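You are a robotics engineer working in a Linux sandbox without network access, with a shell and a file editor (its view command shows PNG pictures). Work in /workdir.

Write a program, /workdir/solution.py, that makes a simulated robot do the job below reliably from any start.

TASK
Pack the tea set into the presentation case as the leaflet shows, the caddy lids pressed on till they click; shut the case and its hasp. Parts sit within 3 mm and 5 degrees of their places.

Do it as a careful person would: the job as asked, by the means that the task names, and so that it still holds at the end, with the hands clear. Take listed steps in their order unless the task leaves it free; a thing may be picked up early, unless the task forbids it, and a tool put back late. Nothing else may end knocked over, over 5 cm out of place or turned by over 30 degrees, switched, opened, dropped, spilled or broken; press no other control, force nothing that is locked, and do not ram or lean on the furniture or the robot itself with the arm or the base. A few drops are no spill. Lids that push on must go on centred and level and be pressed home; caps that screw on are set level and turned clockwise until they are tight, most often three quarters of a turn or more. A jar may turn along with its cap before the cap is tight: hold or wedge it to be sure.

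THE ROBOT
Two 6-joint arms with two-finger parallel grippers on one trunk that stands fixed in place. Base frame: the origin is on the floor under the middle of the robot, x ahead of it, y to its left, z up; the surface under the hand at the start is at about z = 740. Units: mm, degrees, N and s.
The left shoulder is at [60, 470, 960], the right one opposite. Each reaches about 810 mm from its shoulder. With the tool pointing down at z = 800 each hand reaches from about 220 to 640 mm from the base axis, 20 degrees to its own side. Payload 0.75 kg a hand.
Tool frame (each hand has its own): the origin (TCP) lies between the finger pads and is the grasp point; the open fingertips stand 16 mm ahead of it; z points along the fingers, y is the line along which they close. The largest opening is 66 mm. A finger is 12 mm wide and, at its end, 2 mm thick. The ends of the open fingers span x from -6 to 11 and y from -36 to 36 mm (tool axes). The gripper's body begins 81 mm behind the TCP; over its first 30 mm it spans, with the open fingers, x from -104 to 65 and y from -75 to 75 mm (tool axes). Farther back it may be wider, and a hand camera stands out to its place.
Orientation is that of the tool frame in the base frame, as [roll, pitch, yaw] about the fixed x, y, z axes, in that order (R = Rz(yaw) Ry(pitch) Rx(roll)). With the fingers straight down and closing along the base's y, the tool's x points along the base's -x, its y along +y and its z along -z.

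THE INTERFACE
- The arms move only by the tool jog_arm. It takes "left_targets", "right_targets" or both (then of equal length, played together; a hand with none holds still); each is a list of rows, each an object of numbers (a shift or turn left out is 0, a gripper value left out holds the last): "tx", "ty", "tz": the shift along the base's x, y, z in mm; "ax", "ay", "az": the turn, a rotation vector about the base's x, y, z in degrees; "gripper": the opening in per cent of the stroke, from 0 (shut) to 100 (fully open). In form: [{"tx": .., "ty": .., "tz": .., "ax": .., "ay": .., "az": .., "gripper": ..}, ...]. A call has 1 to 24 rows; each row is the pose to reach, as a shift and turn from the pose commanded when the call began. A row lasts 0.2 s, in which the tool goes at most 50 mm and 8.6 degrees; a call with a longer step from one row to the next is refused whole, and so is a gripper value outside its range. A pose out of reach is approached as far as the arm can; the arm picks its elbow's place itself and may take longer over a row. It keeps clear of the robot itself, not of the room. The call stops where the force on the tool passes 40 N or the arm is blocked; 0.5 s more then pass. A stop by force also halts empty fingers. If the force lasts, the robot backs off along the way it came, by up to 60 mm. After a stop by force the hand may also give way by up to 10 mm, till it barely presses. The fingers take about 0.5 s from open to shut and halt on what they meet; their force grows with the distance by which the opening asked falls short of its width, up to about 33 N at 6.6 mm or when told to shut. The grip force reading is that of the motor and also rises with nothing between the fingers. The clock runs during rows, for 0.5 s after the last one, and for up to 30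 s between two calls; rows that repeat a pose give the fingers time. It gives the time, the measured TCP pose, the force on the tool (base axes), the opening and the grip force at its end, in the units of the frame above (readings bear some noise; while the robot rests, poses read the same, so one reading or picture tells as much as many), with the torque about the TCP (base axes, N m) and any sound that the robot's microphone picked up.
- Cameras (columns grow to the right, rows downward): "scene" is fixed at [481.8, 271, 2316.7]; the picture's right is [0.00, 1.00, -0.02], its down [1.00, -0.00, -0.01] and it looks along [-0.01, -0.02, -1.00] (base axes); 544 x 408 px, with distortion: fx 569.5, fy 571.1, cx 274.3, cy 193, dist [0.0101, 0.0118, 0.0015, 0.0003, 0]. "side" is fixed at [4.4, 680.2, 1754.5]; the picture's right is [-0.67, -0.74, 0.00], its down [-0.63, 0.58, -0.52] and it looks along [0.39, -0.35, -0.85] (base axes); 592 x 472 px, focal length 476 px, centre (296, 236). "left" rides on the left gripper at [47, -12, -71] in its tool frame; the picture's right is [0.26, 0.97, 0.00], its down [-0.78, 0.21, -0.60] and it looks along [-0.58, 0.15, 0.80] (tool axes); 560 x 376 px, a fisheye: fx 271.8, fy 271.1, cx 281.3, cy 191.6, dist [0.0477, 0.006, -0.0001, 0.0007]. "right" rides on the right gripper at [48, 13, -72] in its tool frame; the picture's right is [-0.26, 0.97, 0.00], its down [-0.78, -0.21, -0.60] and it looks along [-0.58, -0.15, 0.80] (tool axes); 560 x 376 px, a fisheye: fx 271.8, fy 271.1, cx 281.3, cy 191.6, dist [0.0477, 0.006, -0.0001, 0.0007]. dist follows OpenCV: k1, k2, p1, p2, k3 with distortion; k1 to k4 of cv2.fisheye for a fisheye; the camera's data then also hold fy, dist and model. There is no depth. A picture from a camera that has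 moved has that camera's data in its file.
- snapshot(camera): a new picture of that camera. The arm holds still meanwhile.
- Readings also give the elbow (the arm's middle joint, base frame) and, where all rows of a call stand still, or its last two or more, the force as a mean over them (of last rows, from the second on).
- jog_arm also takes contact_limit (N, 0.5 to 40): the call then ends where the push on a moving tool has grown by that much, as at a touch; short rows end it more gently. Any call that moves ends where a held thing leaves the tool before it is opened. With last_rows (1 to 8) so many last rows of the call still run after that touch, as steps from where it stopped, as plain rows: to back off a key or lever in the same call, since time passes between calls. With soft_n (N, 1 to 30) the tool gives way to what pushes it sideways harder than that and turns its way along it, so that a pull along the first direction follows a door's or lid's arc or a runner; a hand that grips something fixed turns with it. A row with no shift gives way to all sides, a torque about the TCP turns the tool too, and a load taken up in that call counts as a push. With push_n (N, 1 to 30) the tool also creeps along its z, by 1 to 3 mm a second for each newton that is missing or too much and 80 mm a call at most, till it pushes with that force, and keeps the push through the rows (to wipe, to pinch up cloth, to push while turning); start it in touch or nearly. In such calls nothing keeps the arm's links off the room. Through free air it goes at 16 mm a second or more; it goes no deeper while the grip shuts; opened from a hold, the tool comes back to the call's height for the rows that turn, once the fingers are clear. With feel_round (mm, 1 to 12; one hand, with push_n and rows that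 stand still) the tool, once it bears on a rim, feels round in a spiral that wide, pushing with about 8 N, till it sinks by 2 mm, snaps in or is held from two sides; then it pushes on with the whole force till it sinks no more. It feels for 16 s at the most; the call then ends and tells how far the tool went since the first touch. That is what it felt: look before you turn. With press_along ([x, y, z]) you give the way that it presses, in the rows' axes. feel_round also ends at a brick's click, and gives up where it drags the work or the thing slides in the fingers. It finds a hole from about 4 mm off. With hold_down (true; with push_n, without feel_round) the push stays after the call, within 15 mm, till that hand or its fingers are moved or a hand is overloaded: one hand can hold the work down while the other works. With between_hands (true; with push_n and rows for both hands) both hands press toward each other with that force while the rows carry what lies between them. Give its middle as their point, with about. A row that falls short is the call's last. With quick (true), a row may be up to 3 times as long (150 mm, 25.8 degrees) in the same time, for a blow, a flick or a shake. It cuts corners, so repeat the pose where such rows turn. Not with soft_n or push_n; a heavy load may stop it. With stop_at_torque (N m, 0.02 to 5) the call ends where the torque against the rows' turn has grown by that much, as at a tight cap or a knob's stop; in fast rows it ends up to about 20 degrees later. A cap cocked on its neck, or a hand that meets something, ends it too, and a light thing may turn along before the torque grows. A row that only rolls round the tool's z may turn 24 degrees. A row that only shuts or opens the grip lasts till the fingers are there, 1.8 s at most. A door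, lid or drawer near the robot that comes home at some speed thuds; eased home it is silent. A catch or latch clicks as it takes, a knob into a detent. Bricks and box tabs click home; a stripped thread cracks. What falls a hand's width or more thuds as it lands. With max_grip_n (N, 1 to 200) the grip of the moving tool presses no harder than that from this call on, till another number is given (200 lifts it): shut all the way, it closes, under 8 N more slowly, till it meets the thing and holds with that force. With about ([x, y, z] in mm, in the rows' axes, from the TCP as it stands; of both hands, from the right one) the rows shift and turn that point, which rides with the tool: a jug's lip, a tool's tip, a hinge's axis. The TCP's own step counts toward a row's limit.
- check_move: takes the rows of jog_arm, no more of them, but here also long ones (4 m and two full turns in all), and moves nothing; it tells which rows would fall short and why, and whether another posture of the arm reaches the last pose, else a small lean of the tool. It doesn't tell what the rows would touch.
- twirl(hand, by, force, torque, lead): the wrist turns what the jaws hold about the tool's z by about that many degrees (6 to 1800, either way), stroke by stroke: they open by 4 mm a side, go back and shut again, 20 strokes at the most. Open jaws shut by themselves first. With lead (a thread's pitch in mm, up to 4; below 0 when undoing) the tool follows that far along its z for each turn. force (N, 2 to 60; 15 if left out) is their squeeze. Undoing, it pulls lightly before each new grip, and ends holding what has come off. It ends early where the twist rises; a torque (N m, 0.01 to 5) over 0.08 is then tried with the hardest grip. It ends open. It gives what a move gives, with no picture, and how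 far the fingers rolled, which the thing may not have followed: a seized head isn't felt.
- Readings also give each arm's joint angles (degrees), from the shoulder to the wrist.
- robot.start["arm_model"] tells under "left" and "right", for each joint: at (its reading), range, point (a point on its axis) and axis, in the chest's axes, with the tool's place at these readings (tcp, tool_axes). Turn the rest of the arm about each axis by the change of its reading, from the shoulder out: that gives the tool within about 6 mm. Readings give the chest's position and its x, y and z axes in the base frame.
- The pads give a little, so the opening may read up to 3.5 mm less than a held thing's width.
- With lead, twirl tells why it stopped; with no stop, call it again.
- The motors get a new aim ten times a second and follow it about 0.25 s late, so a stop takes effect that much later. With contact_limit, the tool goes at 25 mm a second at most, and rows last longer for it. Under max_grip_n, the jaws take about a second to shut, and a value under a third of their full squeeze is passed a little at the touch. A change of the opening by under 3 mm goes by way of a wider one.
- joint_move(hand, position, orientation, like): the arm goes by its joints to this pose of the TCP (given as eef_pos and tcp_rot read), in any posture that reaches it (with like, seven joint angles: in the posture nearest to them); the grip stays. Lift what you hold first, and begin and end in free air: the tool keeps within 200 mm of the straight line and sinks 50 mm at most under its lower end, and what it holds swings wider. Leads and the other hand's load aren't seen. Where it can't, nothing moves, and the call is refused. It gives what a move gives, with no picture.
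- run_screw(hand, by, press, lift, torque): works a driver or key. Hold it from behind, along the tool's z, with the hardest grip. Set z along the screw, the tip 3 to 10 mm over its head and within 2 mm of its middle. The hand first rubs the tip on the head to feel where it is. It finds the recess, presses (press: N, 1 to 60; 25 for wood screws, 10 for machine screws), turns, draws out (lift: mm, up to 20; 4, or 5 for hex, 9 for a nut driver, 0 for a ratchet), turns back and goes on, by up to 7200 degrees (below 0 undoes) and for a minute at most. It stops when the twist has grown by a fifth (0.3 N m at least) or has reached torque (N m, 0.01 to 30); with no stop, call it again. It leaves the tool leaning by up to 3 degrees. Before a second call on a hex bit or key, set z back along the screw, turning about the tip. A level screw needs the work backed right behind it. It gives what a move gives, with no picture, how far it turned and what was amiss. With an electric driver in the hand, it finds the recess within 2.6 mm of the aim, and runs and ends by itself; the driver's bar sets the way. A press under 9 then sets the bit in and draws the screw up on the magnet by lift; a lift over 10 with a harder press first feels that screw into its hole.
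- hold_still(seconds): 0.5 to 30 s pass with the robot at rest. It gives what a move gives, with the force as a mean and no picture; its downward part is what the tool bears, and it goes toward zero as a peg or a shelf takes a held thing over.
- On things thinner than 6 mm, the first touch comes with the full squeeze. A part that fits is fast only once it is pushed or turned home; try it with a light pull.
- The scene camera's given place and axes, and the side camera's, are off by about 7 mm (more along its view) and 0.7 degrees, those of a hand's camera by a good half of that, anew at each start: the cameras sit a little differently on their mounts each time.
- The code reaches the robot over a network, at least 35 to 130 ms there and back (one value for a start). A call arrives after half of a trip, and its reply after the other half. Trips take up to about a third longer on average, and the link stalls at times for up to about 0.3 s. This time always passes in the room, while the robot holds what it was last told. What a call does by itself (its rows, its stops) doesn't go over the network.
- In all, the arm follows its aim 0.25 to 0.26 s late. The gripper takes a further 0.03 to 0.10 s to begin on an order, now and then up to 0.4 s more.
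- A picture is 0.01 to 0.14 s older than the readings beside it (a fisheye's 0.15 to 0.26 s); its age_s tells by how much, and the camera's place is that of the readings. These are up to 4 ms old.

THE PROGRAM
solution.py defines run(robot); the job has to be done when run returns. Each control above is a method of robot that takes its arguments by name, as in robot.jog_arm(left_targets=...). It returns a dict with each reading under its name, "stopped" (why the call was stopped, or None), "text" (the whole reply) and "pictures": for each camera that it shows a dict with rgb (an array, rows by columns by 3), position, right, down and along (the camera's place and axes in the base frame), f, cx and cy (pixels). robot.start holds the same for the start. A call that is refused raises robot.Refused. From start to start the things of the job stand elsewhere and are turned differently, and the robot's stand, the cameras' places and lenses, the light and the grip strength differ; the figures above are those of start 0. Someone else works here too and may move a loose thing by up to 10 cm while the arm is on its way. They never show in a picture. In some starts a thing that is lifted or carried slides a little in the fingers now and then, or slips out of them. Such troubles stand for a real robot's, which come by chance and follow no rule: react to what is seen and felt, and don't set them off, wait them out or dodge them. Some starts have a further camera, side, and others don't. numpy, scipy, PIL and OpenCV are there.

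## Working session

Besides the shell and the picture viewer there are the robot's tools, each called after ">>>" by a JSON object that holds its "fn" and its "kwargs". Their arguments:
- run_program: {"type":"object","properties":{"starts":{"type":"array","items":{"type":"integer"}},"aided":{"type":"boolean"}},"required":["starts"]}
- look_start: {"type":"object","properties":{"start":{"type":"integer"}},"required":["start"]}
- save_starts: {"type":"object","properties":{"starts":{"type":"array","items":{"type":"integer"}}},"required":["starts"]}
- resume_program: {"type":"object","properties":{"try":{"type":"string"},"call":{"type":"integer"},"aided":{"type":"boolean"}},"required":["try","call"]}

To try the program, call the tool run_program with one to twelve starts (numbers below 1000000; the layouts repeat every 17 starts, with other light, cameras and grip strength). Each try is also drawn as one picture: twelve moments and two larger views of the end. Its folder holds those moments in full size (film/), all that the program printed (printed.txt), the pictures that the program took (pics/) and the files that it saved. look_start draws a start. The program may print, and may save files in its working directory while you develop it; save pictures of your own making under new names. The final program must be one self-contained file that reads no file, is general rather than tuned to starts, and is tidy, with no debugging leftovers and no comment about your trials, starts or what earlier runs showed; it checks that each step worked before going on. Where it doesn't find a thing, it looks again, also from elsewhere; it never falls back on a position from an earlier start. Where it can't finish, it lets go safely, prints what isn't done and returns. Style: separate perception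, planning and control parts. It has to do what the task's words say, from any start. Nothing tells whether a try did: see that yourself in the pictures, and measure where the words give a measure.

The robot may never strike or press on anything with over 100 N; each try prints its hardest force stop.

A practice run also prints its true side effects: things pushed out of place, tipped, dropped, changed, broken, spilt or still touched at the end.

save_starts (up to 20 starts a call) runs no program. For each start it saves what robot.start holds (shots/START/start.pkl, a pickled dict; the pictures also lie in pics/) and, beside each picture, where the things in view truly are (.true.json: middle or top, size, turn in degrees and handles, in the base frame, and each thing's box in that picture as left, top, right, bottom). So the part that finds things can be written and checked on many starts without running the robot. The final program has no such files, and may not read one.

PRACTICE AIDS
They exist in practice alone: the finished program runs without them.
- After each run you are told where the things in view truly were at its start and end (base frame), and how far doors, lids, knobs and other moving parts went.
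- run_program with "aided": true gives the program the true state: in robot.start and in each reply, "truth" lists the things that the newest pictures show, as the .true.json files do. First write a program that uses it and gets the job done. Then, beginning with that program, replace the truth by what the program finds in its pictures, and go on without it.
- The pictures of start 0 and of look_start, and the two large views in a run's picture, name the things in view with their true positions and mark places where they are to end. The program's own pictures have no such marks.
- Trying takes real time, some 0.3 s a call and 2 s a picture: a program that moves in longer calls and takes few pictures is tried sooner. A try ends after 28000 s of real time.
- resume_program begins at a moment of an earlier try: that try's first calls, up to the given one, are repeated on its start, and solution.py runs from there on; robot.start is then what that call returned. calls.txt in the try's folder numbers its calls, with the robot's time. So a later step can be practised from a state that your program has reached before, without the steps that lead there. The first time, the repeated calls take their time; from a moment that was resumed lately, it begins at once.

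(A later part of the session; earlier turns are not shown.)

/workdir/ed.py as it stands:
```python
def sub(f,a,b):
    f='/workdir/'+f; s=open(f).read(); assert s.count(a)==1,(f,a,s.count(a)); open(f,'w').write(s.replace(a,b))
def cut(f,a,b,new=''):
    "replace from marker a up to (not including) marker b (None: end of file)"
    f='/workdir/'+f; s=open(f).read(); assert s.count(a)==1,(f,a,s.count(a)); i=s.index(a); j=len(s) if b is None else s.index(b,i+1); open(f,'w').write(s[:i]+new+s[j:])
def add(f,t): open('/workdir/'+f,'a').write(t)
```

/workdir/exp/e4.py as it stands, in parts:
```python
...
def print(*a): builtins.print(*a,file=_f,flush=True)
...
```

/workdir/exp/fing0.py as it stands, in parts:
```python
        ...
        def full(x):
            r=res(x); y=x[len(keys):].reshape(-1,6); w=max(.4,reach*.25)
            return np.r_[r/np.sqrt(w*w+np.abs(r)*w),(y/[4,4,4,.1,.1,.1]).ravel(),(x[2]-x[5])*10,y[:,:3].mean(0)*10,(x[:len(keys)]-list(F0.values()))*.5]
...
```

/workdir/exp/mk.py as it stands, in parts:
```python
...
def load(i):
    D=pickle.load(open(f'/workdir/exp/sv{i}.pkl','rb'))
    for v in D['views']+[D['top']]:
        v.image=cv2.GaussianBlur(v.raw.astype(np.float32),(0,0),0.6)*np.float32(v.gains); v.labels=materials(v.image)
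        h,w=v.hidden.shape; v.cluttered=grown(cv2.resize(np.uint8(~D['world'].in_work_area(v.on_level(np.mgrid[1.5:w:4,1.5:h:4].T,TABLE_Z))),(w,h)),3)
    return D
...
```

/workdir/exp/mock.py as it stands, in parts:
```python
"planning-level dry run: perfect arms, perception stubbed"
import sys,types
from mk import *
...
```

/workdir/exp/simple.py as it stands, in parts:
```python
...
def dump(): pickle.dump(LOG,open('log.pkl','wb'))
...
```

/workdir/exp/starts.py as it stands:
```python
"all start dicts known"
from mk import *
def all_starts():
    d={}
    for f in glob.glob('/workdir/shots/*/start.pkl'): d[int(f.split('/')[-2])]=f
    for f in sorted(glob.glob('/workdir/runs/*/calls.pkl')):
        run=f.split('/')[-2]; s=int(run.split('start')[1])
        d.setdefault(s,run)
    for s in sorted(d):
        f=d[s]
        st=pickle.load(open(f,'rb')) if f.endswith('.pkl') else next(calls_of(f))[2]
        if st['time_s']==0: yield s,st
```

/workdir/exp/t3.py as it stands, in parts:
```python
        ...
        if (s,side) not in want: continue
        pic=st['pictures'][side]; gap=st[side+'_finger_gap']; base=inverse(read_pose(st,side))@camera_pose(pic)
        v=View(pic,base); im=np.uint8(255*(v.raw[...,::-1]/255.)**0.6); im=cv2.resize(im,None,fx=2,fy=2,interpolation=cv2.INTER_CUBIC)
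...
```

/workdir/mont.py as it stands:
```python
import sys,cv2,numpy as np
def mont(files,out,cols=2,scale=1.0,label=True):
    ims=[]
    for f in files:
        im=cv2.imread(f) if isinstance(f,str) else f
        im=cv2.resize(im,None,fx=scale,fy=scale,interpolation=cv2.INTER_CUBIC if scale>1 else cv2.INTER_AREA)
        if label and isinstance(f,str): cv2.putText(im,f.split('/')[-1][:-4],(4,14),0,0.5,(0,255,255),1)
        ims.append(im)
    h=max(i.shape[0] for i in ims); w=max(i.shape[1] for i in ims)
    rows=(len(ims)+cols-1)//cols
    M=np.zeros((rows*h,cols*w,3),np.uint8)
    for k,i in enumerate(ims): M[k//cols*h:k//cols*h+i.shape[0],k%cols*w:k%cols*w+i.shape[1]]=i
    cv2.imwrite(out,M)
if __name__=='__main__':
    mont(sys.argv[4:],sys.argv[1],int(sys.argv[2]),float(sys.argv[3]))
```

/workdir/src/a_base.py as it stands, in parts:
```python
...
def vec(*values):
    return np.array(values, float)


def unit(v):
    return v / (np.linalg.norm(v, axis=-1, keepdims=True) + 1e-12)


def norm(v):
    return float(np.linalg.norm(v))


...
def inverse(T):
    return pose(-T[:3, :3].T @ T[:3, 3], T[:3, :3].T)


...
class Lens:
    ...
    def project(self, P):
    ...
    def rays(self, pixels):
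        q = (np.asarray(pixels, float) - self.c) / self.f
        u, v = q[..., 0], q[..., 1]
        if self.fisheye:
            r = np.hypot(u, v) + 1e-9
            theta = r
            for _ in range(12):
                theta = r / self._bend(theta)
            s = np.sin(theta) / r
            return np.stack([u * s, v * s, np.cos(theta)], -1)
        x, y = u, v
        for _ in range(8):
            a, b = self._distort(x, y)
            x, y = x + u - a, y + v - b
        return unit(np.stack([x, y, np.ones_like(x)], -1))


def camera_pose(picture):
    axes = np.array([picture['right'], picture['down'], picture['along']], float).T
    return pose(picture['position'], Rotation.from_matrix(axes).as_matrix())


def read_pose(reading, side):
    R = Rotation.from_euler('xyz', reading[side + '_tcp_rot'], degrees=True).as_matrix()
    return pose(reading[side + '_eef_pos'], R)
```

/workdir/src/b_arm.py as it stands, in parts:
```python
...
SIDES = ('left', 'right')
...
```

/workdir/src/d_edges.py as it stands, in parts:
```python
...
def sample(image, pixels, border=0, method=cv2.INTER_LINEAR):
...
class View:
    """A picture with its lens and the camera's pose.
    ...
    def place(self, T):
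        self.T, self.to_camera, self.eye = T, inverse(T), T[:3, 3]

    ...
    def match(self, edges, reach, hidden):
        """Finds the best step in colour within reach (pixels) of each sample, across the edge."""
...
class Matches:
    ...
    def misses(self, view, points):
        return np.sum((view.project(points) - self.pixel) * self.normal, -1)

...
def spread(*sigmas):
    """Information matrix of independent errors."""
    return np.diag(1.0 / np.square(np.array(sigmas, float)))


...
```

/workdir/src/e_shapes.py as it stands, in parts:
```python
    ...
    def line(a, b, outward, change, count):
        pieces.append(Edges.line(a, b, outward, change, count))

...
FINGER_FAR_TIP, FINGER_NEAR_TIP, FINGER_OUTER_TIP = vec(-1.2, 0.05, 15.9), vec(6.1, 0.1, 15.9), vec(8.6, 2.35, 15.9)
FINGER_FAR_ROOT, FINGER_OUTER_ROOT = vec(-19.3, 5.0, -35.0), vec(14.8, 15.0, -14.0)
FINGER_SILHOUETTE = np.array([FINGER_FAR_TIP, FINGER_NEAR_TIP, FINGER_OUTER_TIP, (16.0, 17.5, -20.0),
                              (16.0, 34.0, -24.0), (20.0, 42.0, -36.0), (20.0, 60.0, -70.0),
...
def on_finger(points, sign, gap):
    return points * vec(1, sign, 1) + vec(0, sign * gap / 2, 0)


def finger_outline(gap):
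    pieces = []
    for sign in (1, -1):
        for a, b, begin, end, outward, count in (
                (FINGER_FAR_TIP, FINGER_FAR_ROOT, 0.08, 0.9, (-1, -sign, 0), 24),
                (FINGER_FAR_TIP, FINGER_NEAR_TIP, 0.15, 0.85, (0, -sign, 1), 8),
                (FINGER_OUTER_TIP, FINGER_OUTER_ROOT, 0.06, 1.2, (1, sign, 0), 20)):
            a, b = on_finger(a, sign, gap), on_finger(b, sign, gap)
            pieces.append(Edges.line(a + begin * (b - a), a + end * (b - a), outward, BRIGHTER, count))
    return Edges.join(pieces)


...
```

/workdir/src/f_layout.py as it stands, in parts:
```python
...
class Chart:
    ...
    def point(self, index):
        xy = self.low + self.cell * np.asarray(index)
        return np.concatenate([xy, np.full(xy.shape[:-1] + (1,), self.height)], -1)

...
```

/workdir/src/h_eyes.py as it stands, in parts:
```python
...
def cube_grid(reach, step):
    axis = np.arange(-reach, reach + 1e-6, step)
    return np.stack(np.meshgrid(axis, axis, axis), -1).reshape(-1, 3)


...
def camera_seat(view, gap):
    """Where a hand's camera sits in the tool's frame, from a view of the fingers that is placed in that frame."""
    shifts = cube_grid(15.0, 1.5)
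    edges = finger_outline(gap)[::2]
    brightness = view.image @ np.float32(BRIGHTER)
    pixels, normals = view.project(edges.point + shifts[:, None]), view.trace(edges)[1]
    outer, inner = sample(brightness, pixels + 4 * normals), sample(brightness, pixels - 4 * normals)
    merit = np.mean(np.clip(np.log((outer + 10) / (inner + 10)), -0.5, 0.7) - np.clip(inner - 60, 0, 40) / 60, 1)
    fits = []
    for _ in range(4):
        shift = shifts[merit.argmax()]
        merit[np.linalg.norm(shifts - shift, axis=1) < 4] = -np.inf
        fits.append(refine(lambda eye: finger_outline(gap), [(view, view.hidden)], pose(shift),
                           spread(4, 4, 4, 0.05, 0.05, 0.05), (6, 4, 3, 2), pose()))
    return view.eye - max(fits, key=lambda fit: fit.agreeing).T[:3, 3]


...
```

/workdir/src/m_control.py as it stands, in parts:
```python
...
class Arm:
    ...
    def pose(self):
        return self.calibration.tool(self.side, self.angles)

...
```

View /workdir/v/a.png

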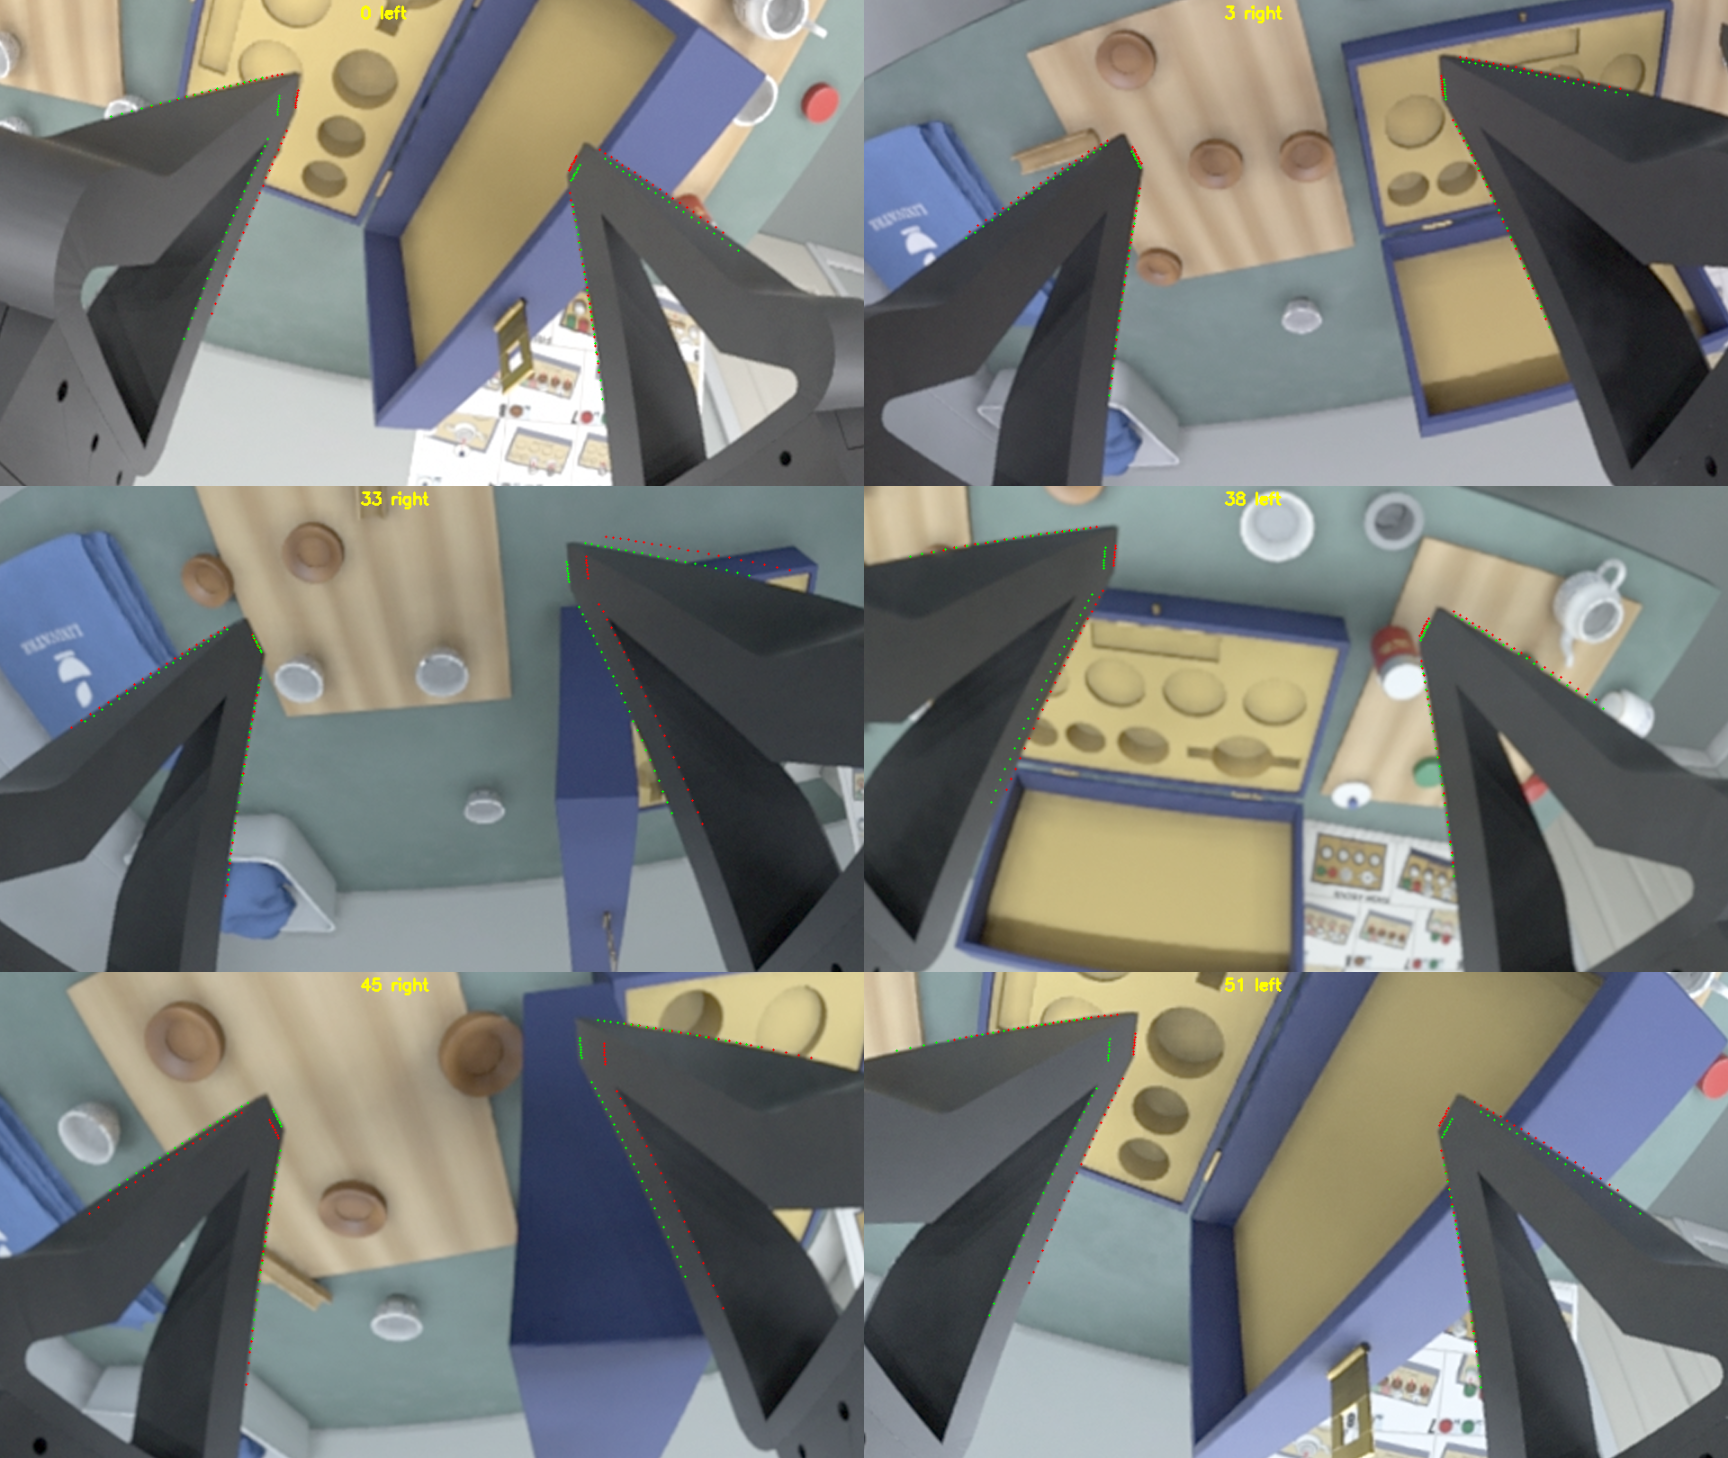

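```bash
cd /workdir; cat > exp/t4.py <<'E'
from starts import *
from mont import mont
bad={(33,'right'),(45,'right'),(40,'left'),(70,'left'),(71,'left'),(3,'right'),(5,'left'),(24,'right'),(4,'right'),(45,'left')}
n=unit(np.cross(FINGER_NEAR_TIP-FINGER_FAR_TIP,FINGER_FAR_ROOT-FINGER_FAR_TIP))
X,Z=np.meshgrid(np.arange(-30,25,0.1),np.arange(20,-50,-0.1))
Y=FINGER_FAR_TIP[1]-(n[0]*(X-FINGER_FAR_TIP[0])+n[2]*(Z-FINGER_FAR_TIP[2]))/n[1]
P=np.stack([X,Y,Z],-1); acc={}; good=[]
for s,st in all_starts():
    for side in SIDES:
        if (s,side) in bad: continue
        pic=st['pictures'][side]; gap=st[side+'_finger_gap']; base=inverse(read_pose(st,side))@camera_pose(pic)
        v=View(pic,base); seat=camera_seat(v,gap); v.place(pose(seat,base[:3,:3])); good.append((s,side,seat))
        for sign in (1,-1):
            near=(sign==1)==(side=='right')
            acc.setdefault(near,[]).append(np.uint8(sample(v.image.mean(2),v.project(on_finger(P,sign,gap)))))
pickle.dump(good,open('exp/seats.pkl','wb'))
ims=[]
for k in (True,False):
    m=np.median(acc[k],0); im=cv2.cvtColor(np.uint8(np.clip(m*4,0,255)),cv2.COLOR_GRAY2BGR)
    for x in range(-30,25,10): cv2.line(im,((x+30)*10,0),((x+30)*10,700),(0,90,0),1); cv2.putText(im,str(x),((x+30)*10,12),0,0.4,(0,0,255))
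    for z in range(20,-50,-10): cv2.line(im,(0,(20-z)*10),(550,(20-z)*10),(0,90,0),1); cv2.putText(im,str(z),(0,(20-z)*10+12),0,0.4,(0,0,255))
    ims.append(im)
mont(ims,'v/a.png',2,1.0); print(n)
E
./py exp/t4.py
```

```text
[-0.01  1.    0.1 ]
```

View /workdir/v/a.png

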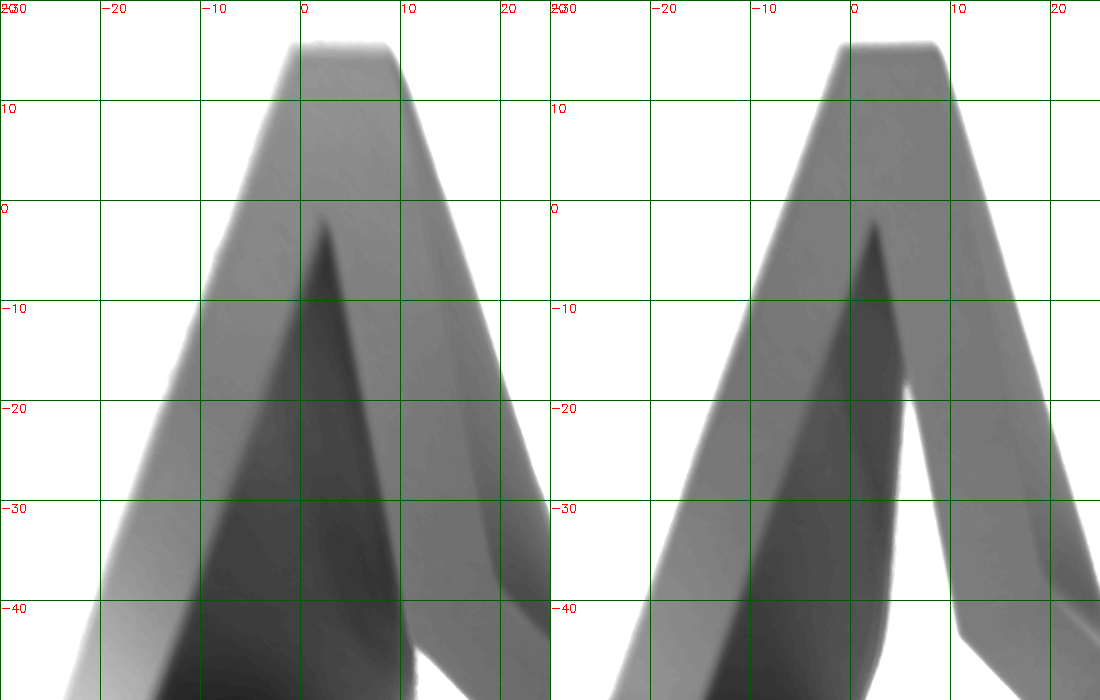

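```bash
cd /workdir; grep -n "finger_outline" src/*.py; python3 - <<'E'
from ed import *
sub('src/e_shapes.py',"FINGER_SILHOUETTE =","WINDOW_APEX, WINDOW_FAR, WINDOW_NEAR = vec(2.5, 1.8, -1.5), vec(-10.0, 5.3, -38.0), vec(5.55, 3.4, -17.0)\nFINGER_SILHOUETTE =")
sub('src/e_shapes.py',"""0.06, 1.2, (1, sign, 0), 20)):""","""0.06, 1.2, (1, sign, 0), 20),
                (WINDOW_APEX, WINDOW_FAR, 0.1, 1.0, (-1, 0, 0), 16),
                (WINDOW_APEX, WINDOW_NEAR, 0.2, 0.9, (1, 0, 0), 10)):""")
E
sed -i 's/^import sys/import sys/' sol.py; cat sol.py | head; cat > exp/t5.py <<'E'
from starts import *
np.set_printoptions(precision=2,suppress=True,linewidth=200)
good={(s,side):seat for s,side,seat in pickle.load(open('exp/seats.pkl','rb'))}
res=[]
for s,st in all_starts():
    for side in SIDES:
        if (s,side) not in good: continue
        pic=st['pictures'][side]; gap=st[side+'_finger_gap']; base=inverse(read_pose(st,side))@camera_pose(pic)
        v=View(pic,pose(good[s,side],base[:3,:3])); e=finger_outline(gap); m=v.match(e,3,v.hidden*0)
        r=np.full(len(e),np.nan); r[m.visible]=np.where(m.found,-m.misses(v,e.point[m.visible]),np.nan)
        r=r.reshape(2,-1); res.append(r if side=='right' else r[::-1])
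res=np.array(res)
for k in (0,1): print(np.nanmedian(res[:,k],0)); print('found',np.mean(np.isfinite(res[:,k]),0)[52:])
E
./py exp/t5.py
```

```text
src/e_shapes.py:144:def finger_outline(gap):
src/h_eyes.py:37:    edges = finger_outline(gap)[::2]
src/h_eyes.py:46:        fits.append(refine(lambda eye: finger_outline(gap), [(view, view.hidden)], pose(shift),
src/j_eyes.py:18:                            [(lambda eye: finger_outline(gap), lambda x: small_poses(0 * x[..., :6]), view.hidden)], (2, 2))
import glob as _glob
for _n in sorted(_glob.glob('/workdir/src/*.py')):
    exec(compile(open(_n).read(), _n, 'exec'), globals())
[-0.01 -0.02 -0.   -0.01  0.02 -0.02 -0.02 -0.   -0.02 -0.01 -0.01 -0.04 -0.04 -0.01 -0.04 -0.02 -0.02 -0.03 -0.02 -0.   -0.04  0.    0.01  0.    0.11  0.13  0.08  0.1   0.08  0.07  0.05  0.08  0.05
  0.09  0.07  0.02  0.11  0.01  0.04  0.01  0.01  0.01  0.02  0.01  0.   -0.01 -0.01 -0.08 -0.08 -0.05 -0.11 -0.1  -0.34 -0.33 -0.29 -0.24 -0.27 -0.18 -0.18 -0.14 -0.12 -0.05 -0.02 -0.02  0.01  0.06
  0.05  0.11  0.32  0.2   0.13  0.16  0.17  0.14  0.16  0.19  0.17  0.13]
found [1.   1.   0.99 0.99 0.97 0.93 0.86 0.79 0.82 0.8  0.86 0.88 0.93 0.95 0.94 0.98 1.   1.   1.   1.   1.   1.   1.   1.   1.   0.99]
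[ 0.01 -0.02  0.01 -0.02 -0.03 -0.04 -0.03 -0.03 -0.04 -0.01 -0.04 -0.04 -0.03 -0.03 -0.02 -0.07 -0.05 -0.05 -0.06 -0.07 -0.06 -0.07 -0.05 -0.09  0.1   0.13  0.09  0.14  0.17  0.13  0.21  0.23 -0.01
 -0.   -0.02  0.   -0.   -0.03 -0.01 -0.02 -0.04 -0.   -0.03 -0.02 -0.02 -0.02 -0.07 -0.08 -0.06 -0.04 -0.05 -0.09 -0.08 -0.04 -0.    0.06  0.08  0.02  0.2   0.23  0.31  0.33  0.41  0.42  0.46  0.47
  0.51  0.56 -0.06 -0.1  -0.11 -0.11 -0.12 -0.13 -0.13 -0.12 -0.16 -0.23]
found [1.   1.   0.96 0.96 0.9  0.81 0.76 0.73 0.7  0.77 0.79 0.82 0.88 0.93 0.95 0.99 1.   1.   1.   1.   1.   1.   0.99 0.99 0.99 0.98]
```

```bash
cd /workdir; python3 - <<'E'
from ed import *
sub('src/h_eyes.py',"cube_grid(15.0, 1.5)","cube_grid(18.0, 1.5)")
sub('src/h_eyes.py',"spread(4, 4, 4, 0.05","spread(5, 5, 5, 0.05")
sub('src/h_eyes.py',"    return view.eye - max(fits","    view.fits = fits  #DEV\n    return view.eye - max(fits")
E
cat > exp/t6.py <<'E'
from starts import *
np.set_printoptions(precision=2,suppress=True,linewidth=200)
good={(s,side):seat for s,side,seat in pickle.load(open('exp/seats.pkl','rb'))}
rows=[]
for s,st in all_starts():
    for side in SIDES:
        pic=st['pictures'][side]; gap=st[side+'_finger_gap']; base=inverse(read_pose(st,side))@camera_pose(pic)
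        v=View(pic,base); t=time.time(); seat=camera_seat(v,gap); t=time.time()-t
        fs=sorted(v.fits,key=lambda f:-f.agreeing); o=[f.support for f in fs if norm(f.T[:3,3]-fs[0].T[:3,3])>2]+[0]
        rows.append([fs[0].support,fs[0].support-o[0],t,v.fits.index(fs[0])])
        if (s,side) not in good or norm(seat-good[s,side])>0.6 or fs[0].support<0.65 or rows[-1][1]<0.15: print(s,side,seat,good.get((s,side)),np.array(rows[-1]))
print(np.percentile(rows,[0,5,50,95,100],axis=0))
E
./py exp/t6.py
```

```text
3 right [ 50.04  11.86 -71.39] None [0.92 0.34 0.23 0.  ]
4 right [ 50.11  11.64 -75.24] None [0.86 0.86 0.2  0.  ]
5 left [ 43.85 -13.5  -65.94] None [0.83 0.41 0.21 0.  ]
24 right [ 48.97   6.69 -67.08] None [0.87 0.29 0.25 1.  ]
33 right [ 48.58  14.63 -70.43] None [0.74 0.24 0.21 0.  ]
40 left [ 49.31 -11.75 -72.14] None [0.68 0.2  0.24 1.  ]
45 left [ 46.34 -15.5  -71.43] None [0.88 0.41 0.24 0.  ]
45 right [ 49.09  10.81 -74.05] None [0.73 0.24 0.23 3.  ]
57 left [ 50.25 -14.94 -76.62] [ 50.2  -14.8  -75.65] [0.72 0.21 0.23 0.  ]
70 left [ 49.94 -13.91 -77.65] None [0.78 0.26 0.19 1.  ]
71 left [ 49.2  -14.44 -68.89] None [0.82 0.21 0.22 0.  ]
[[0.68 0.18 0.19 0.  ]
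 [0.78 0.24 0.2  0.  ]
 [0.88 0.38 0.23 1.  ]
 [0.95 0.86 0.32 2.  ]
 [0.96 0.95 0.73 3.  ]]
```

```bash
cd /workdir; sed -i 's/    for _ in range(4):\n        shift/XX/' src/h_eyes.py; python3 - <<'E'
from ed import *
sub('src/h_eyes.py',"    for _ in range(4):\n        shift =","    for _ in range(8):\n        shift =")
sub('src/h_eyes.py',"    view.fits = fits  #DEV\n","")
E
cut -c1-220 runs/040_start84/log.txt | head -60; cat src/l_haul.py
```

```text
== checkpoint 0 finding the parts t 0.0 cpu 1
   case seen [(84880, 100.0)]
   case seen [(86904, 100.0)]
  stock [('saucer', np.float64(0.62), array([ 321., -165.,  747.]), 0), ('cup', np.float64(0.64), array([ 529., -574.,  765.]), 0), ('saucer', np.float64(0.68), array([ 409., -637.,  750.]), 9), ('cup', np.float64(0.67),
  stock [('saucer', np.float64(0.65), array([ 408., -636.,  753.]), 9), ('cup', np.float64(0.68), array([ 527., -574.,  765.]), 0), ('cup', np.float64(0.62), array([ 545., -429.,  765.]), 0), ('cup', np.float64(0.48), ar
== checkpoint 54 turning the case toward the robot t 112.8 cpu 27
 way [(650.0, -152.0, -178), (589.0, -161.0, -178), (558.0, -165.0, -167), (558.0, -165.0, -143), (558.0, -165.0, -119), (558.0, -165.0, -96), (518.0, -155.0, -90)] ['green caddy', 'cup']
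   hover #57 green caddy merit 0.70 d [ 1.3  0.3 -0.4 -0.  -0.   0. ] tilt 0.0 {'c': '188/211', 'l': '15/16'} 
   hover #59 green caddy merit 0.77 d [ 0.3  0.  -0.1  0.   0.   0.1] tilt 0.0 {'c': '150/172', 'l': '13/14'} 
   reached [-1.6  0.1 -0.1]
   grip [-1.5 -0.  -0. ] gap 40.3 width 41.93636363636364
   lifted gap 40.3 force 32.9
   put risk 0.33
   held #66 green caddy merit 0.69 d [ 1.5  1.1  0.6 -0.2 -0.   0.1] tilt 0.6 {'l': '28/29'} 
   above [ 0.4  0.5 -1.4] stop 0.0
   lowered [1.7 0.2 1.1] aim 0.0
   left #71 green caddy merit 0.77 d [ 0.6 -0.5  0.2  0.  -0.   0. ] tilt 0.0 {'l': '32/33'} 
== checkpoint 71 turning the case toward the robot t 158.3 cpu 44
 way [(650.0, -154.0, -179), (589.0, -162.0, -179), (558.0, -166.0, -167), (558.0, -166.0, -143), (558.0, -166.0, -120), (558.0, -166.0, -96), (518.0, -156.0, -90)] ['cup']
 haul right 48.300000000000004 [115.7 -78.9] lean 10 5 1.27
   reached [-0.6  0.6  1.1]
   grip [-1.7  1.1  0.2] gap 48.4
   pulled [-7.5 10.1 -0.3 -0.3 -0.1  3.1] 48.4
   pulled [ 5.4 -6.1 -0.6 -0.3 -0.1 -1.5] 48.4
   case seen [(90136, 100.0)]
   case [ 644.7 -233.1] -179.533323759801 slip [1.4 0.3 0.  0.  0.  0.5]
== checkpoint 89 turning the case toward the robot t 213.8 cpu 63
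 way [(645.0, -233.0, -180), (595.0, -195.0, -180), (558.0, -166.0, -174), (558.0, -166.0, -150), (558.0, -166.0, -126), (558.0, -166.0, -102), (531.0, -159.0, -90), (478.0, -146.0, -90)] ['cup']
 haul right 48.300000000000004 [109.  -78.9] lean 0 1 1.29
   reached [-0.6 -1.3 -1.6]
   grip [ 0.2 -0.1 -0.8] gap 48.2
   pulled [ 3.5 -3.   0.2  0.1 -0.4  0.5] 48.2
   pulled [ 0.  -1.6  0.4 -0.1 -0.4  0.2] 48.2
   case seen [(90080, 100.0)]
   case [ 635.3 -235.1] -179.08089599143918 slip [-0.1 -0.8  0.   0.   0.   0.2]
== checkpoint 107 turning the case toward the robot t 255.9 cpu 79
 way [(635.0, -235.0, -179), (591.0, -196.0, -179), (558.0, -166.0, -173), (558.0, -166.0, -149), (558.0, -166.0, -126), (558.0, -166.0, -102), (531.0, -159.0, -90), (478.0, -146.0, -90)] ['cup']
 haul right 48.300000000000004 [109.  -78.9] lean 0 1 1.29
   reached [-0.3  0.8  0. ]
   grip [-0.7  0.7 -1.2] gap 48.1
   pulled [ 2.3 -3.   0.3  0.  -0.4  0.7] 48.1
   pulled [ 2.  -2.8  0.2  0.  -0.4  0.7] 48.1
   case seen [(89568, 100.0)]
   case [ 628.8 -236.9] -178.29151856812027 slip [-0.1 -0.3  0.   0.   0.   0.1]
== checkpoint 123 turning the case toward the robot t 302.3 cpu 102
 way [(629.0, -237.0, -178), (588.0, -196.0, -178), (558.0, -166.0, -172), (558.0, -166.0, -149), (558.0, -166.0, -125), (558.0, -166.0, -102), (531.0, -159.0, -90), (478.0, -146.0, -90)] ['cup']
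 haul right 48.300000000000004 [109.  -78.9] lean 0 1 1.29
   reached [-0.4  0.7  0.3]
   grip [-0.2  0.8  0.4] gap 48.5
   pulled [ 3.5 -3.1  0.2  0.1 -0.4  0.8] 48.5
   pulled [ 0.4 -1.2 -0.1  0.  -0.3  0.3] 48.5
   case seen [(90208, 100.0)]
   case [ 619.8 -237.6] -177.76630442551146 slip [0.6 0.2 0.  0.  0.  0.2]
== checkpoint 139 turning the case toward the robot t 348.3 cpu 124
 way [(620.0, -238.0, -178), (579.0, -190.0, -178), (558.0, -166.0, -166), (558.0, -166.0, -143), (558.0, -166.0, -119), (558.0, -166.0, -96), (518.0, -156.0, -90)] ['cup']
 haul right 48.300000000000004 [109.  -78.9] lean 0 1 1.29
   reached [-1.6 -0.1 -0.6]
   grip [-0.2  0.9  0.1] gap 48.3
   pulled [ 3.3 -3.2  0.3  0.  -0.4  0.7] 48.3
   pulled [-1.9  1.2  0.2 -0.1 -0.1 -0.1] 48.3

# ======================================================================
# Planning: sliding the case round till it faces the robot, where the hands reach all of it
# ======================================================================

FACING_YAW, HANDY_X = -90.0, (462.0, 478.0, 494.0)
PINCH_DEPTH = 5.5


def is_handy(world):
    x, y = world.case[:2, 3]
    return (abs(wrap(heading(world.case[:3, 0]) - FACING_YAW)) < 7.0 and HANDY_X[0] - 20.0 < x < HANDY_X[-1] + 10.0
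            and abs(y - world.middle[1]) < 45.0)


def stranded(rig, case):
    """The parts that the case, at that pose, would keep the hands from."""
    parts = rig.world.parts
    return [part for part in parts if case_clearance(case, part.middle[None])[0] < 130.0
            and not LegPlanner(rig, part, parts, case).can_take()]


def case_clearance(ways, points):
    """The distances of the points from the open case, for each of an array of its poses."""
    own = (points - ways[..., None, :3, 3]) @ ways[..., :3, :3]
    return np.minimum(box_distance(own, *CASE_BOX), box_distance(apply(inverse(lid_pose(LID_OPEN)), own), *LID_BOX))


def cheapest_way(world, stations, costs, detour):
    """Of the case's ways through four stations (x, y, yaw) each, the cheapest; and the parts that are in its way.

    detour is what it costs to move a part.
    """
    ways = table_poses(np.concatenate([np.linspace(stations[:, i], stations[:, i + 1], count, axis=1)
                                       for i, count in enumerate((6, 15, 6))], 1))
    y = world.middle[1]

    def shortfall(rooms, margin):
        return np.maximum(np.minimum(margin, rooms[0, 0] - 2.0) - rooms.min(1), 0.0)

    for T in world.boards:
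        edges = apply(T, board_outline(UP).point) * vec(1, 1, 0) + UP * (TABLE_Z + CASE_TOP / 2)
        costs += (shortfall(case_clearance(ways, edges[np.abs(edges[:, 1] - y) < 290.0]).min(-1), 6.0) / 7.0) ** 2
    if world.leaflet is not None:
        corners = np.vstack([box_points(*CASE_BOX, 3), apply(lid_pose(LID_OPEN), box_points(*LID_BOX, 3))])
        corners = corners @ np.swapaxes(ways[..., :3, :3], -1, -2) + ways[..., None, :3, 3]
        costs += shortfall(leaning_board(world.leaflet).distance(corners).min(-1), 10.0) / 2.0
    blocked = {}
    for part in world.parts:
        if not part.place and abs(part.middle[1] - y) < 360.0:
            points = np.vstack(part.hulls())
            blocked[part] = shortfall(case_clearance(ways, points[::len(points) // 24 | 1]).min(-1), 14.0) > 0.0
            costs += detour * blocked[part]
    best = costs.argmin()
    corners = table_poses(stations[best])
    way = [corners[0]] + [T for a, b in zip(corners, corners[1:]) if norm(difference(a, b)) > 1.0
                          for T in between(a, b, 16.0, 6.0)]
    return np.array(way), [part for part in blocked if blocked[part][best]]


def way_round(world):
    """The way by which the case slides to a free spot, turns there and slides on; and the parts that are in it."""
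    now = np.r_[world.case[:2, 3], heading(world.case[:3, 0])]
    yaw, y = now[2] + wrap(FACING_YAW - now[2]), world.middle[1]
    pivots = [now[:2]] + [(x, y + side) for x in range(446, 600, 16) for side in range(-60, 61, 10)]
    stations = np.array([[now, [*pivot, now[2]], [*pivot, yaw], [x, y, yaw]] for pivot in pivots for x in HANDY_X])
    costs = (np.linalg.norm(np.diff(stations[..., :2], axis=1), axis=-1).sum(1) / 120.0
             + np.maximum(stations[:, 1, 0] - 520.0, 0.0) / 30.0 + np.abs(stations[:, 3, 0] - 470.0) / 25.0)
    return cheapest_way(world, stations, costs, 1.5)


def way_aside(world, part):
    """A free way by which the case slides away from a part."""
    now = np.r_[world.case[:2, 3], heading(world.case[:3, 0])]
    ends = now + disc(80.0, 10.0)
    ends = ends[(ends[:, 0] > HANDY_X[0] - 18.0) & (ends[:, 0] < max(now[0], 560.0))]
    costs = -case_clearance(table_poses(ends), part.middle[None])[:, 0] / 10.0
    return cheapest_way(world, np.stack([now + 0 * ends, ends, ends, ends], 1), costs, 100.0)[0]


def case_pinches():
    """The widths and the tool's poses at which the fingers hold the case between a saucer's well and an outer wall."""
    tip = pose(-vec(PAD_X, 0.0, 16.0))
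    for outward, numbers in ((-90, (1, 2, 3, 4)), (180, (1,)), (0, (4,))):
        out, grasps = bearing(outward), []
        for number in numbers:
            x, y, radius, _ = WELLS['saucer %d' % number]
            inner = vec(x, y, INSERT_TOP - PINCH_DEPTH) + radius * out
            width = np.abs(out[:2]) @ CASE_HALF - inner @ out
            grasps += [pose(inner + out * width / 2, tool_axes(outward + side, lean)) @ tip
                       for side in (90, -90) for lean in range(-40, 41, 10)]
        yield width, np.array(grasps)


class Haul:
    """One pull at the case: the arm, its grasp and the poses through which the case goes."""

    def __init__(self, merit, arm, width, grasp, way):
        self.merit, self.arm, self.width, self.grasp, self.way = merit, arm, width, grasp, way


def plan_haul(rig, way):
    """The pull that safely takes the case farthest along the way."""
    world, hauls = rig.world, []
    fixed = world.furniture() + world.part_solids()
    for arm in rig.arms:
        for width, grasps in case_pinches():
            worst, rolls = np.zeros(len(grasps)), arm.linkage.solve(way[0] @ grasps)[0][:, 5]
            for step, T in enumerate(way):
                base, lid = world.case_solids(T)
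                others = fixed + [lid, rig.parked_hand(rig.other(arm))]
                worst = np.maximum(worst, pose_risks(arm, T @ grasps, width + OPEN_PLAY, [base], others, 10.0))
                rolls, before = arm.linkage.solve(T @ grasps)[0][:, 5], rolls
                worst[np.abs(rolls - before) > 60.0] = np.inf
                if not np.isfinite(worst.min()):
                    break
                if step:
                    merit = step / (len(way) - 1) + 0.3 * (step == len(way) - 1) - 0.05 * worst.min() - 0.35 * (width < 40.0)
                    hauls.append(Haul(merit, arm, width, grasps[worst.argmin()], way[1:step + 1]))
    if not hauls:
        raise Trouble('no way is found to take hold of the case')
    return max(hauls, key=lambda haul: haul.merit)
```

```bash
cd /workdir; cat src/p_job.py src/o_shut.py
```

```text
# ======================================================================
# The job
# ======================================================================

MISHAPS = (Trouble, ValueError, IndexError, cv2.error)


class Job:
    """Does the steps in their order, and recovers from what goes wrong in them."""

    def __init__(self, robot):
        self.rig = Rig(robot)
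        self.world, self.handler = self.rig.world, Handler(self.rig)
        self.inspected = False

    def work(self):
        world, hauler, closer = self.world, Hauler(self.rig), Closer(self.rig)
        self.insist('finding the parts', lambda: world.parts, self.rig.take_stock)
        self.insist('turning the case toward the robot', lambda: any(part.place for part in world.parts) or hauler.is_done(), hauler.step, 16)
        for _ in range(3):
            for place in PLACES:
                self.insist('packing the ' + place.name, lambda: world.packed(place), lambda: self.fill(place), 12)
            self.insist('checking the parts', lambda: self.inspected or self.open_places(), self.inspect)
            if self.inspected:
                break
        else:
            raise Trouble('parts keep leaving their places')
        self.insist('shutting the lid', lambda: not world.lid_angle, closer.lower_lid)
        self.insist('shutting the hasp', lambda: world.hasp_shut, closer.push_hasp)
        self.insist('clearing the hands', lambda: all(map(self.rig.is_parked, self.rig.arms)), self.rig.park_both)

    def open_places(self):
        return [place for place in PLACES if not self.world.packed(place)]

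    def insist(self, what, is_done, step, tries=4):
        """Repeats a step till it is done, but not after the same mishap four times; after each it recovers first."""
        mishap, mishaps = None, []
        for _ in range(tries):
            try:
                if mishap:
                    self.recover(mishap)
                    mishap = None
                if is_done():
                    return
                checkpoint(self, what)  #DEV
                step()
            except MISHAPS as raised:
                mishap = raised
                mishaps.append(str(mishap))
                print('%s: %s' % (what, mishap))
                dev_trouble(mishap)  #DEV
                if mishaps.count(str(mishap)) == 4:
                    break
        if mishap or not is_done():
            raise Trouble(what + ' has failed')

    def recover(self, mishap):
        """Frees the hands, and looks again at whatever may have moved."""
        rig, lost = self.rig, mishap.part if isinstance(mishap, Lost) else None
        self.world.parts = [part for part in self.world.parts if part is not lost]
        for arm in rig.arms:
            if arm.load is lost:
                arm.carry(None, None)
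            if not rig.is_parked(arm):
                if not arm.load:
                    arm.set_gap(min(arm.gap + 8.0, FULL_GAP))
                if arm.pose[2, 3] < TABLE_Z + 130.0:
                    arm.follow([shifted(arm.pose, 40.0 * UP) if arm.load else backed_off(arm.pose, 50.0)], CREEP, free=False)
        if lost:
            return rig.take_stock()
        rig.get_bearings()
        for arm in rig.arms:
            if arm.load:
                self.handler.put(arm, LegPlanner(rig, arm.load).way_down(arm))

    def fill(self, place):
        """Carries a part one leg toward the place; what has fallen into the case comes first."""
        world = self.world
        if not any(part.shape is place.shape and not part.place for part in world.parts):
            self.rig.take_stock()
        loose = [part for part in world.parts if not part.place]
        fallen = [part for part in loose if world.over_case(part.middle)]
        for part in fallen:
            if not part.refused and world.place_under(part):
                return self.handler.judge(part, world.place_under(part), [])
        parts = [part for part in fallen or loose if part.shape is place.shape]
        if parts:
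            part, leg = plan_leg(self.rig, parts, world.target_at(place))
        elif fallen:
            part, leg = fallen[0], LegPlanner(self.rig, fallen[0]).fetch()
            if not leg:
                raise Lost(part, 'cannot be taken out of the case')
        else:
            return self.find_at(place)
        say(' leg', place.name, leg.arm.side, 'risk %.2f' % leg.risk, 'lean %.0f' % lean_of(part.T @ leg.grasp), 'tilt %.0f' % part.tilt, 'final' if leg.target.place else leg.target.T[:3, 3])  #DEV
        self.handler.carry(part, leg)

    def find_at(self, place):
        """Looks whether a part that is found nowhere else has dropped right into its place."""
        world, part = self.world, Part(place.shape, self.world.case @ place.T)
        seen = see_packed(world, self.rig.close_looks(part.top), part, place)
        if seen.merit < WELL_SEEN or not world.is_seated(seen, place, 3.0):
            raise Trouble('the %s is not found' % place.shape.name)
        world.parts.append(seen)

    def inspect(self):
        """Looks at each part that lies uppermost in the case, and closer at one that seems to be off its place."""
        rig, world = self.rig, self.world
        parts = [world.packed(place) for place in PLACES if not any(other.base is place for other in PLACES)]
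        tops = np.array([part.top for part in parts])
        views = rig.survey(tops)

        def sits(part, views):
            seen = see_packed(world, views, part, part.place)
            say('   inspected', part.place.name, 'merit %.2f' % seen.merit, len(views))  #DEV
            return seen.merit > SEEN and world.is_seated(seen, part.place, 2.0)

        for part, top in zip(parts, tops):
            if not sits(part, [view for view, _ in best_sights(world, views, top, 2)]) and not sits(part, rig.close_looks(top)):
                raise Lost(part, 'has left its place')
        self.handler.straighten(world.packed(PLACES[0]))
        self.inspected = True

    def give_up(self, reason):
        """Sets down what is held, clears the hands, and says what is not done."""
        for _ in range(3):
            try:
                self.recover(reason)
                self.rig.park_both()
                break
            except MISHAPS as raised:
                reason = raised
        left = ['the %s is not packed' % place.name for place in self.open_places()]
        left += ['the lid is not shut'] * bool(self.world.lid_angle) + ['the hasp is not shut'] * (not self.world.hasp_shut)
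        print('Not done: %s.' % '; '.join(left or ['the hands are not clear']))


def run(robot):
    job = Job(robot)
    try:
        job.work()
        print('The tea set is packed; the case and its hasp are shut.')
    except Trouble as trouble:
        print('Giving up: %s.' % trouble)
        job.give_up(trouble)


class Closer:
    """Shuts the lid and its hasp."""

    def __init__(self, rig):
        self.rig, self.world, self.eyes = rig, rig.world, rig.eyes

    def lower_lid(self):
        rig, world = self.rig, self.world
        arm, sweep = plan_lid(rig)
        say(' lid', arm.side, 'lean %.0f %.0f' % tuple(lean_of(sweep[[0, -1]])))  #DEV
        poses = world.case @ sweep
        rig.travel(arm, poses[0] @ pose(-35.0 * UP), HASP_OPENING)
        view = self.eyes.look(arm)
        dev_note('hasp', view, world)  #DEV
        seen = see_hasp(world, view)
        if not seen:
            raise Trouble('the hasp is not where it should be')
        angle, shift = seen
        shift += (world.case @ (hasp_pose(world.lid_angle, angle) - lid_pose(world.lid_angle)) @ np.r_[HASP_PINCH, 1.0])[:3]
        world.lid_touched = True
        shift += self.pinch(arm, shifted(poses[0], shift))
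        poses[:, :3, 3] += np.linspace(1.0, -0.5, len(poses)).clip(0.0)[:, None] * shift
        self.lead(arm, poses[1:])
        arm.set_gap(HASP_OPENING)
        arm.back_off()
        world.lid_angle = 0.0
        rig.get_bearings()

    @staticmethod
    def pinch(arm, T):
        """Pinches the hasp ever less deep, till it lies well on the pads, clear of the hollow behind them; gives the shift."""
        holds = 0
        for depth in np.arange(4.0, -13.0, -4.0):
            goal = T @ pose(depth * UP)
            arm.follow([goal], CREEP, rest=2)
            arm.settle(goal, 1.5, tries=2)
            arm.set_gap(0.0, max_grip_n=FIRM_GRIP)
            say('   pinched', depth, arm.gap, arm.miss(goal))  #DEV
            holds += abs(arm.gap - 2 * HASP_HALF) < 1.5
            if arm.gap < HASP_HALF:
                break
            if holds == 2:
                return arm.miss(T) @ T[:3, 2] * T[:3, 2]
            arm.set_gap(2 * HASP_HALF + 10.0)
        raise Trouble('the hasp is not between the fingers')

    def lead(self, arm, poses):
        """Leads the lid along its arc in stretches; after each, the arc's radius gives way to what the hand has met."""
        outward = spokes(self.world.case, poses)
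        for stretch in np.split(np.arange(len(poses)), range(4, len(poses) - 18, 4)):
            stopped, last = arm.follow(poses[stretch], free=False)['stopped'], stretch[-1]
            say('   led', last, arm.gap, difference(arm.pose, poses[last]), 'radial %.1f' % (arm.miss(poses[last]) @ outward[last]), arm.force)  #DEV
            dev_snap(self.rig, arm)  #DEV
            if stopped:
                return
            poses[:, :3, 3] += outward * (arm.miss(poses[last]) @ outward[last] - 0.5)

    def push_hasp(self):
        rig, world = self.rig, self.world
        arm, sweep = plan_hasp(rig)
        say(' hasp', arm.side, 'lean %.0f' % lean_of(sweep[0]))  #DEV
        self.check_hasp(arm)
        if world.hasp_shut:
            return
        rig.travel(arm, world.case @ sweep[0] @ pose(-35.0 * UP), 0.0)
        arm.follow(world.case @ np.vstack([sweep, [shifted(sweep[-1], vec(0.0, 5.0, 0.0))]]), CREEP, free=False, rest=2)
        say('   pushed', difference(arm.pose, world.case @ sweep[-1]), arm.force)  #DEV
        arm.back_off()
        world.calibration.loosen('case', (3.0, 3.0, 1.0))
        self.check_hasp(arm)

    def check_hasp(self, arm):
        self.rig.travel(arm, hasp_viewpoint(self.rig, arm), FULL_GAP)
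        view = self.eyes.look(arm)
        dev_note('hasp', view, self.world)  #DEV
        seen = see_hasp(self.world, view)
        if 'case' in view.astray or not seen:
            raise Trouble('the case or its hasp is not where it was')
        self.world.hasp_shut = seen[0] > 84.0
```

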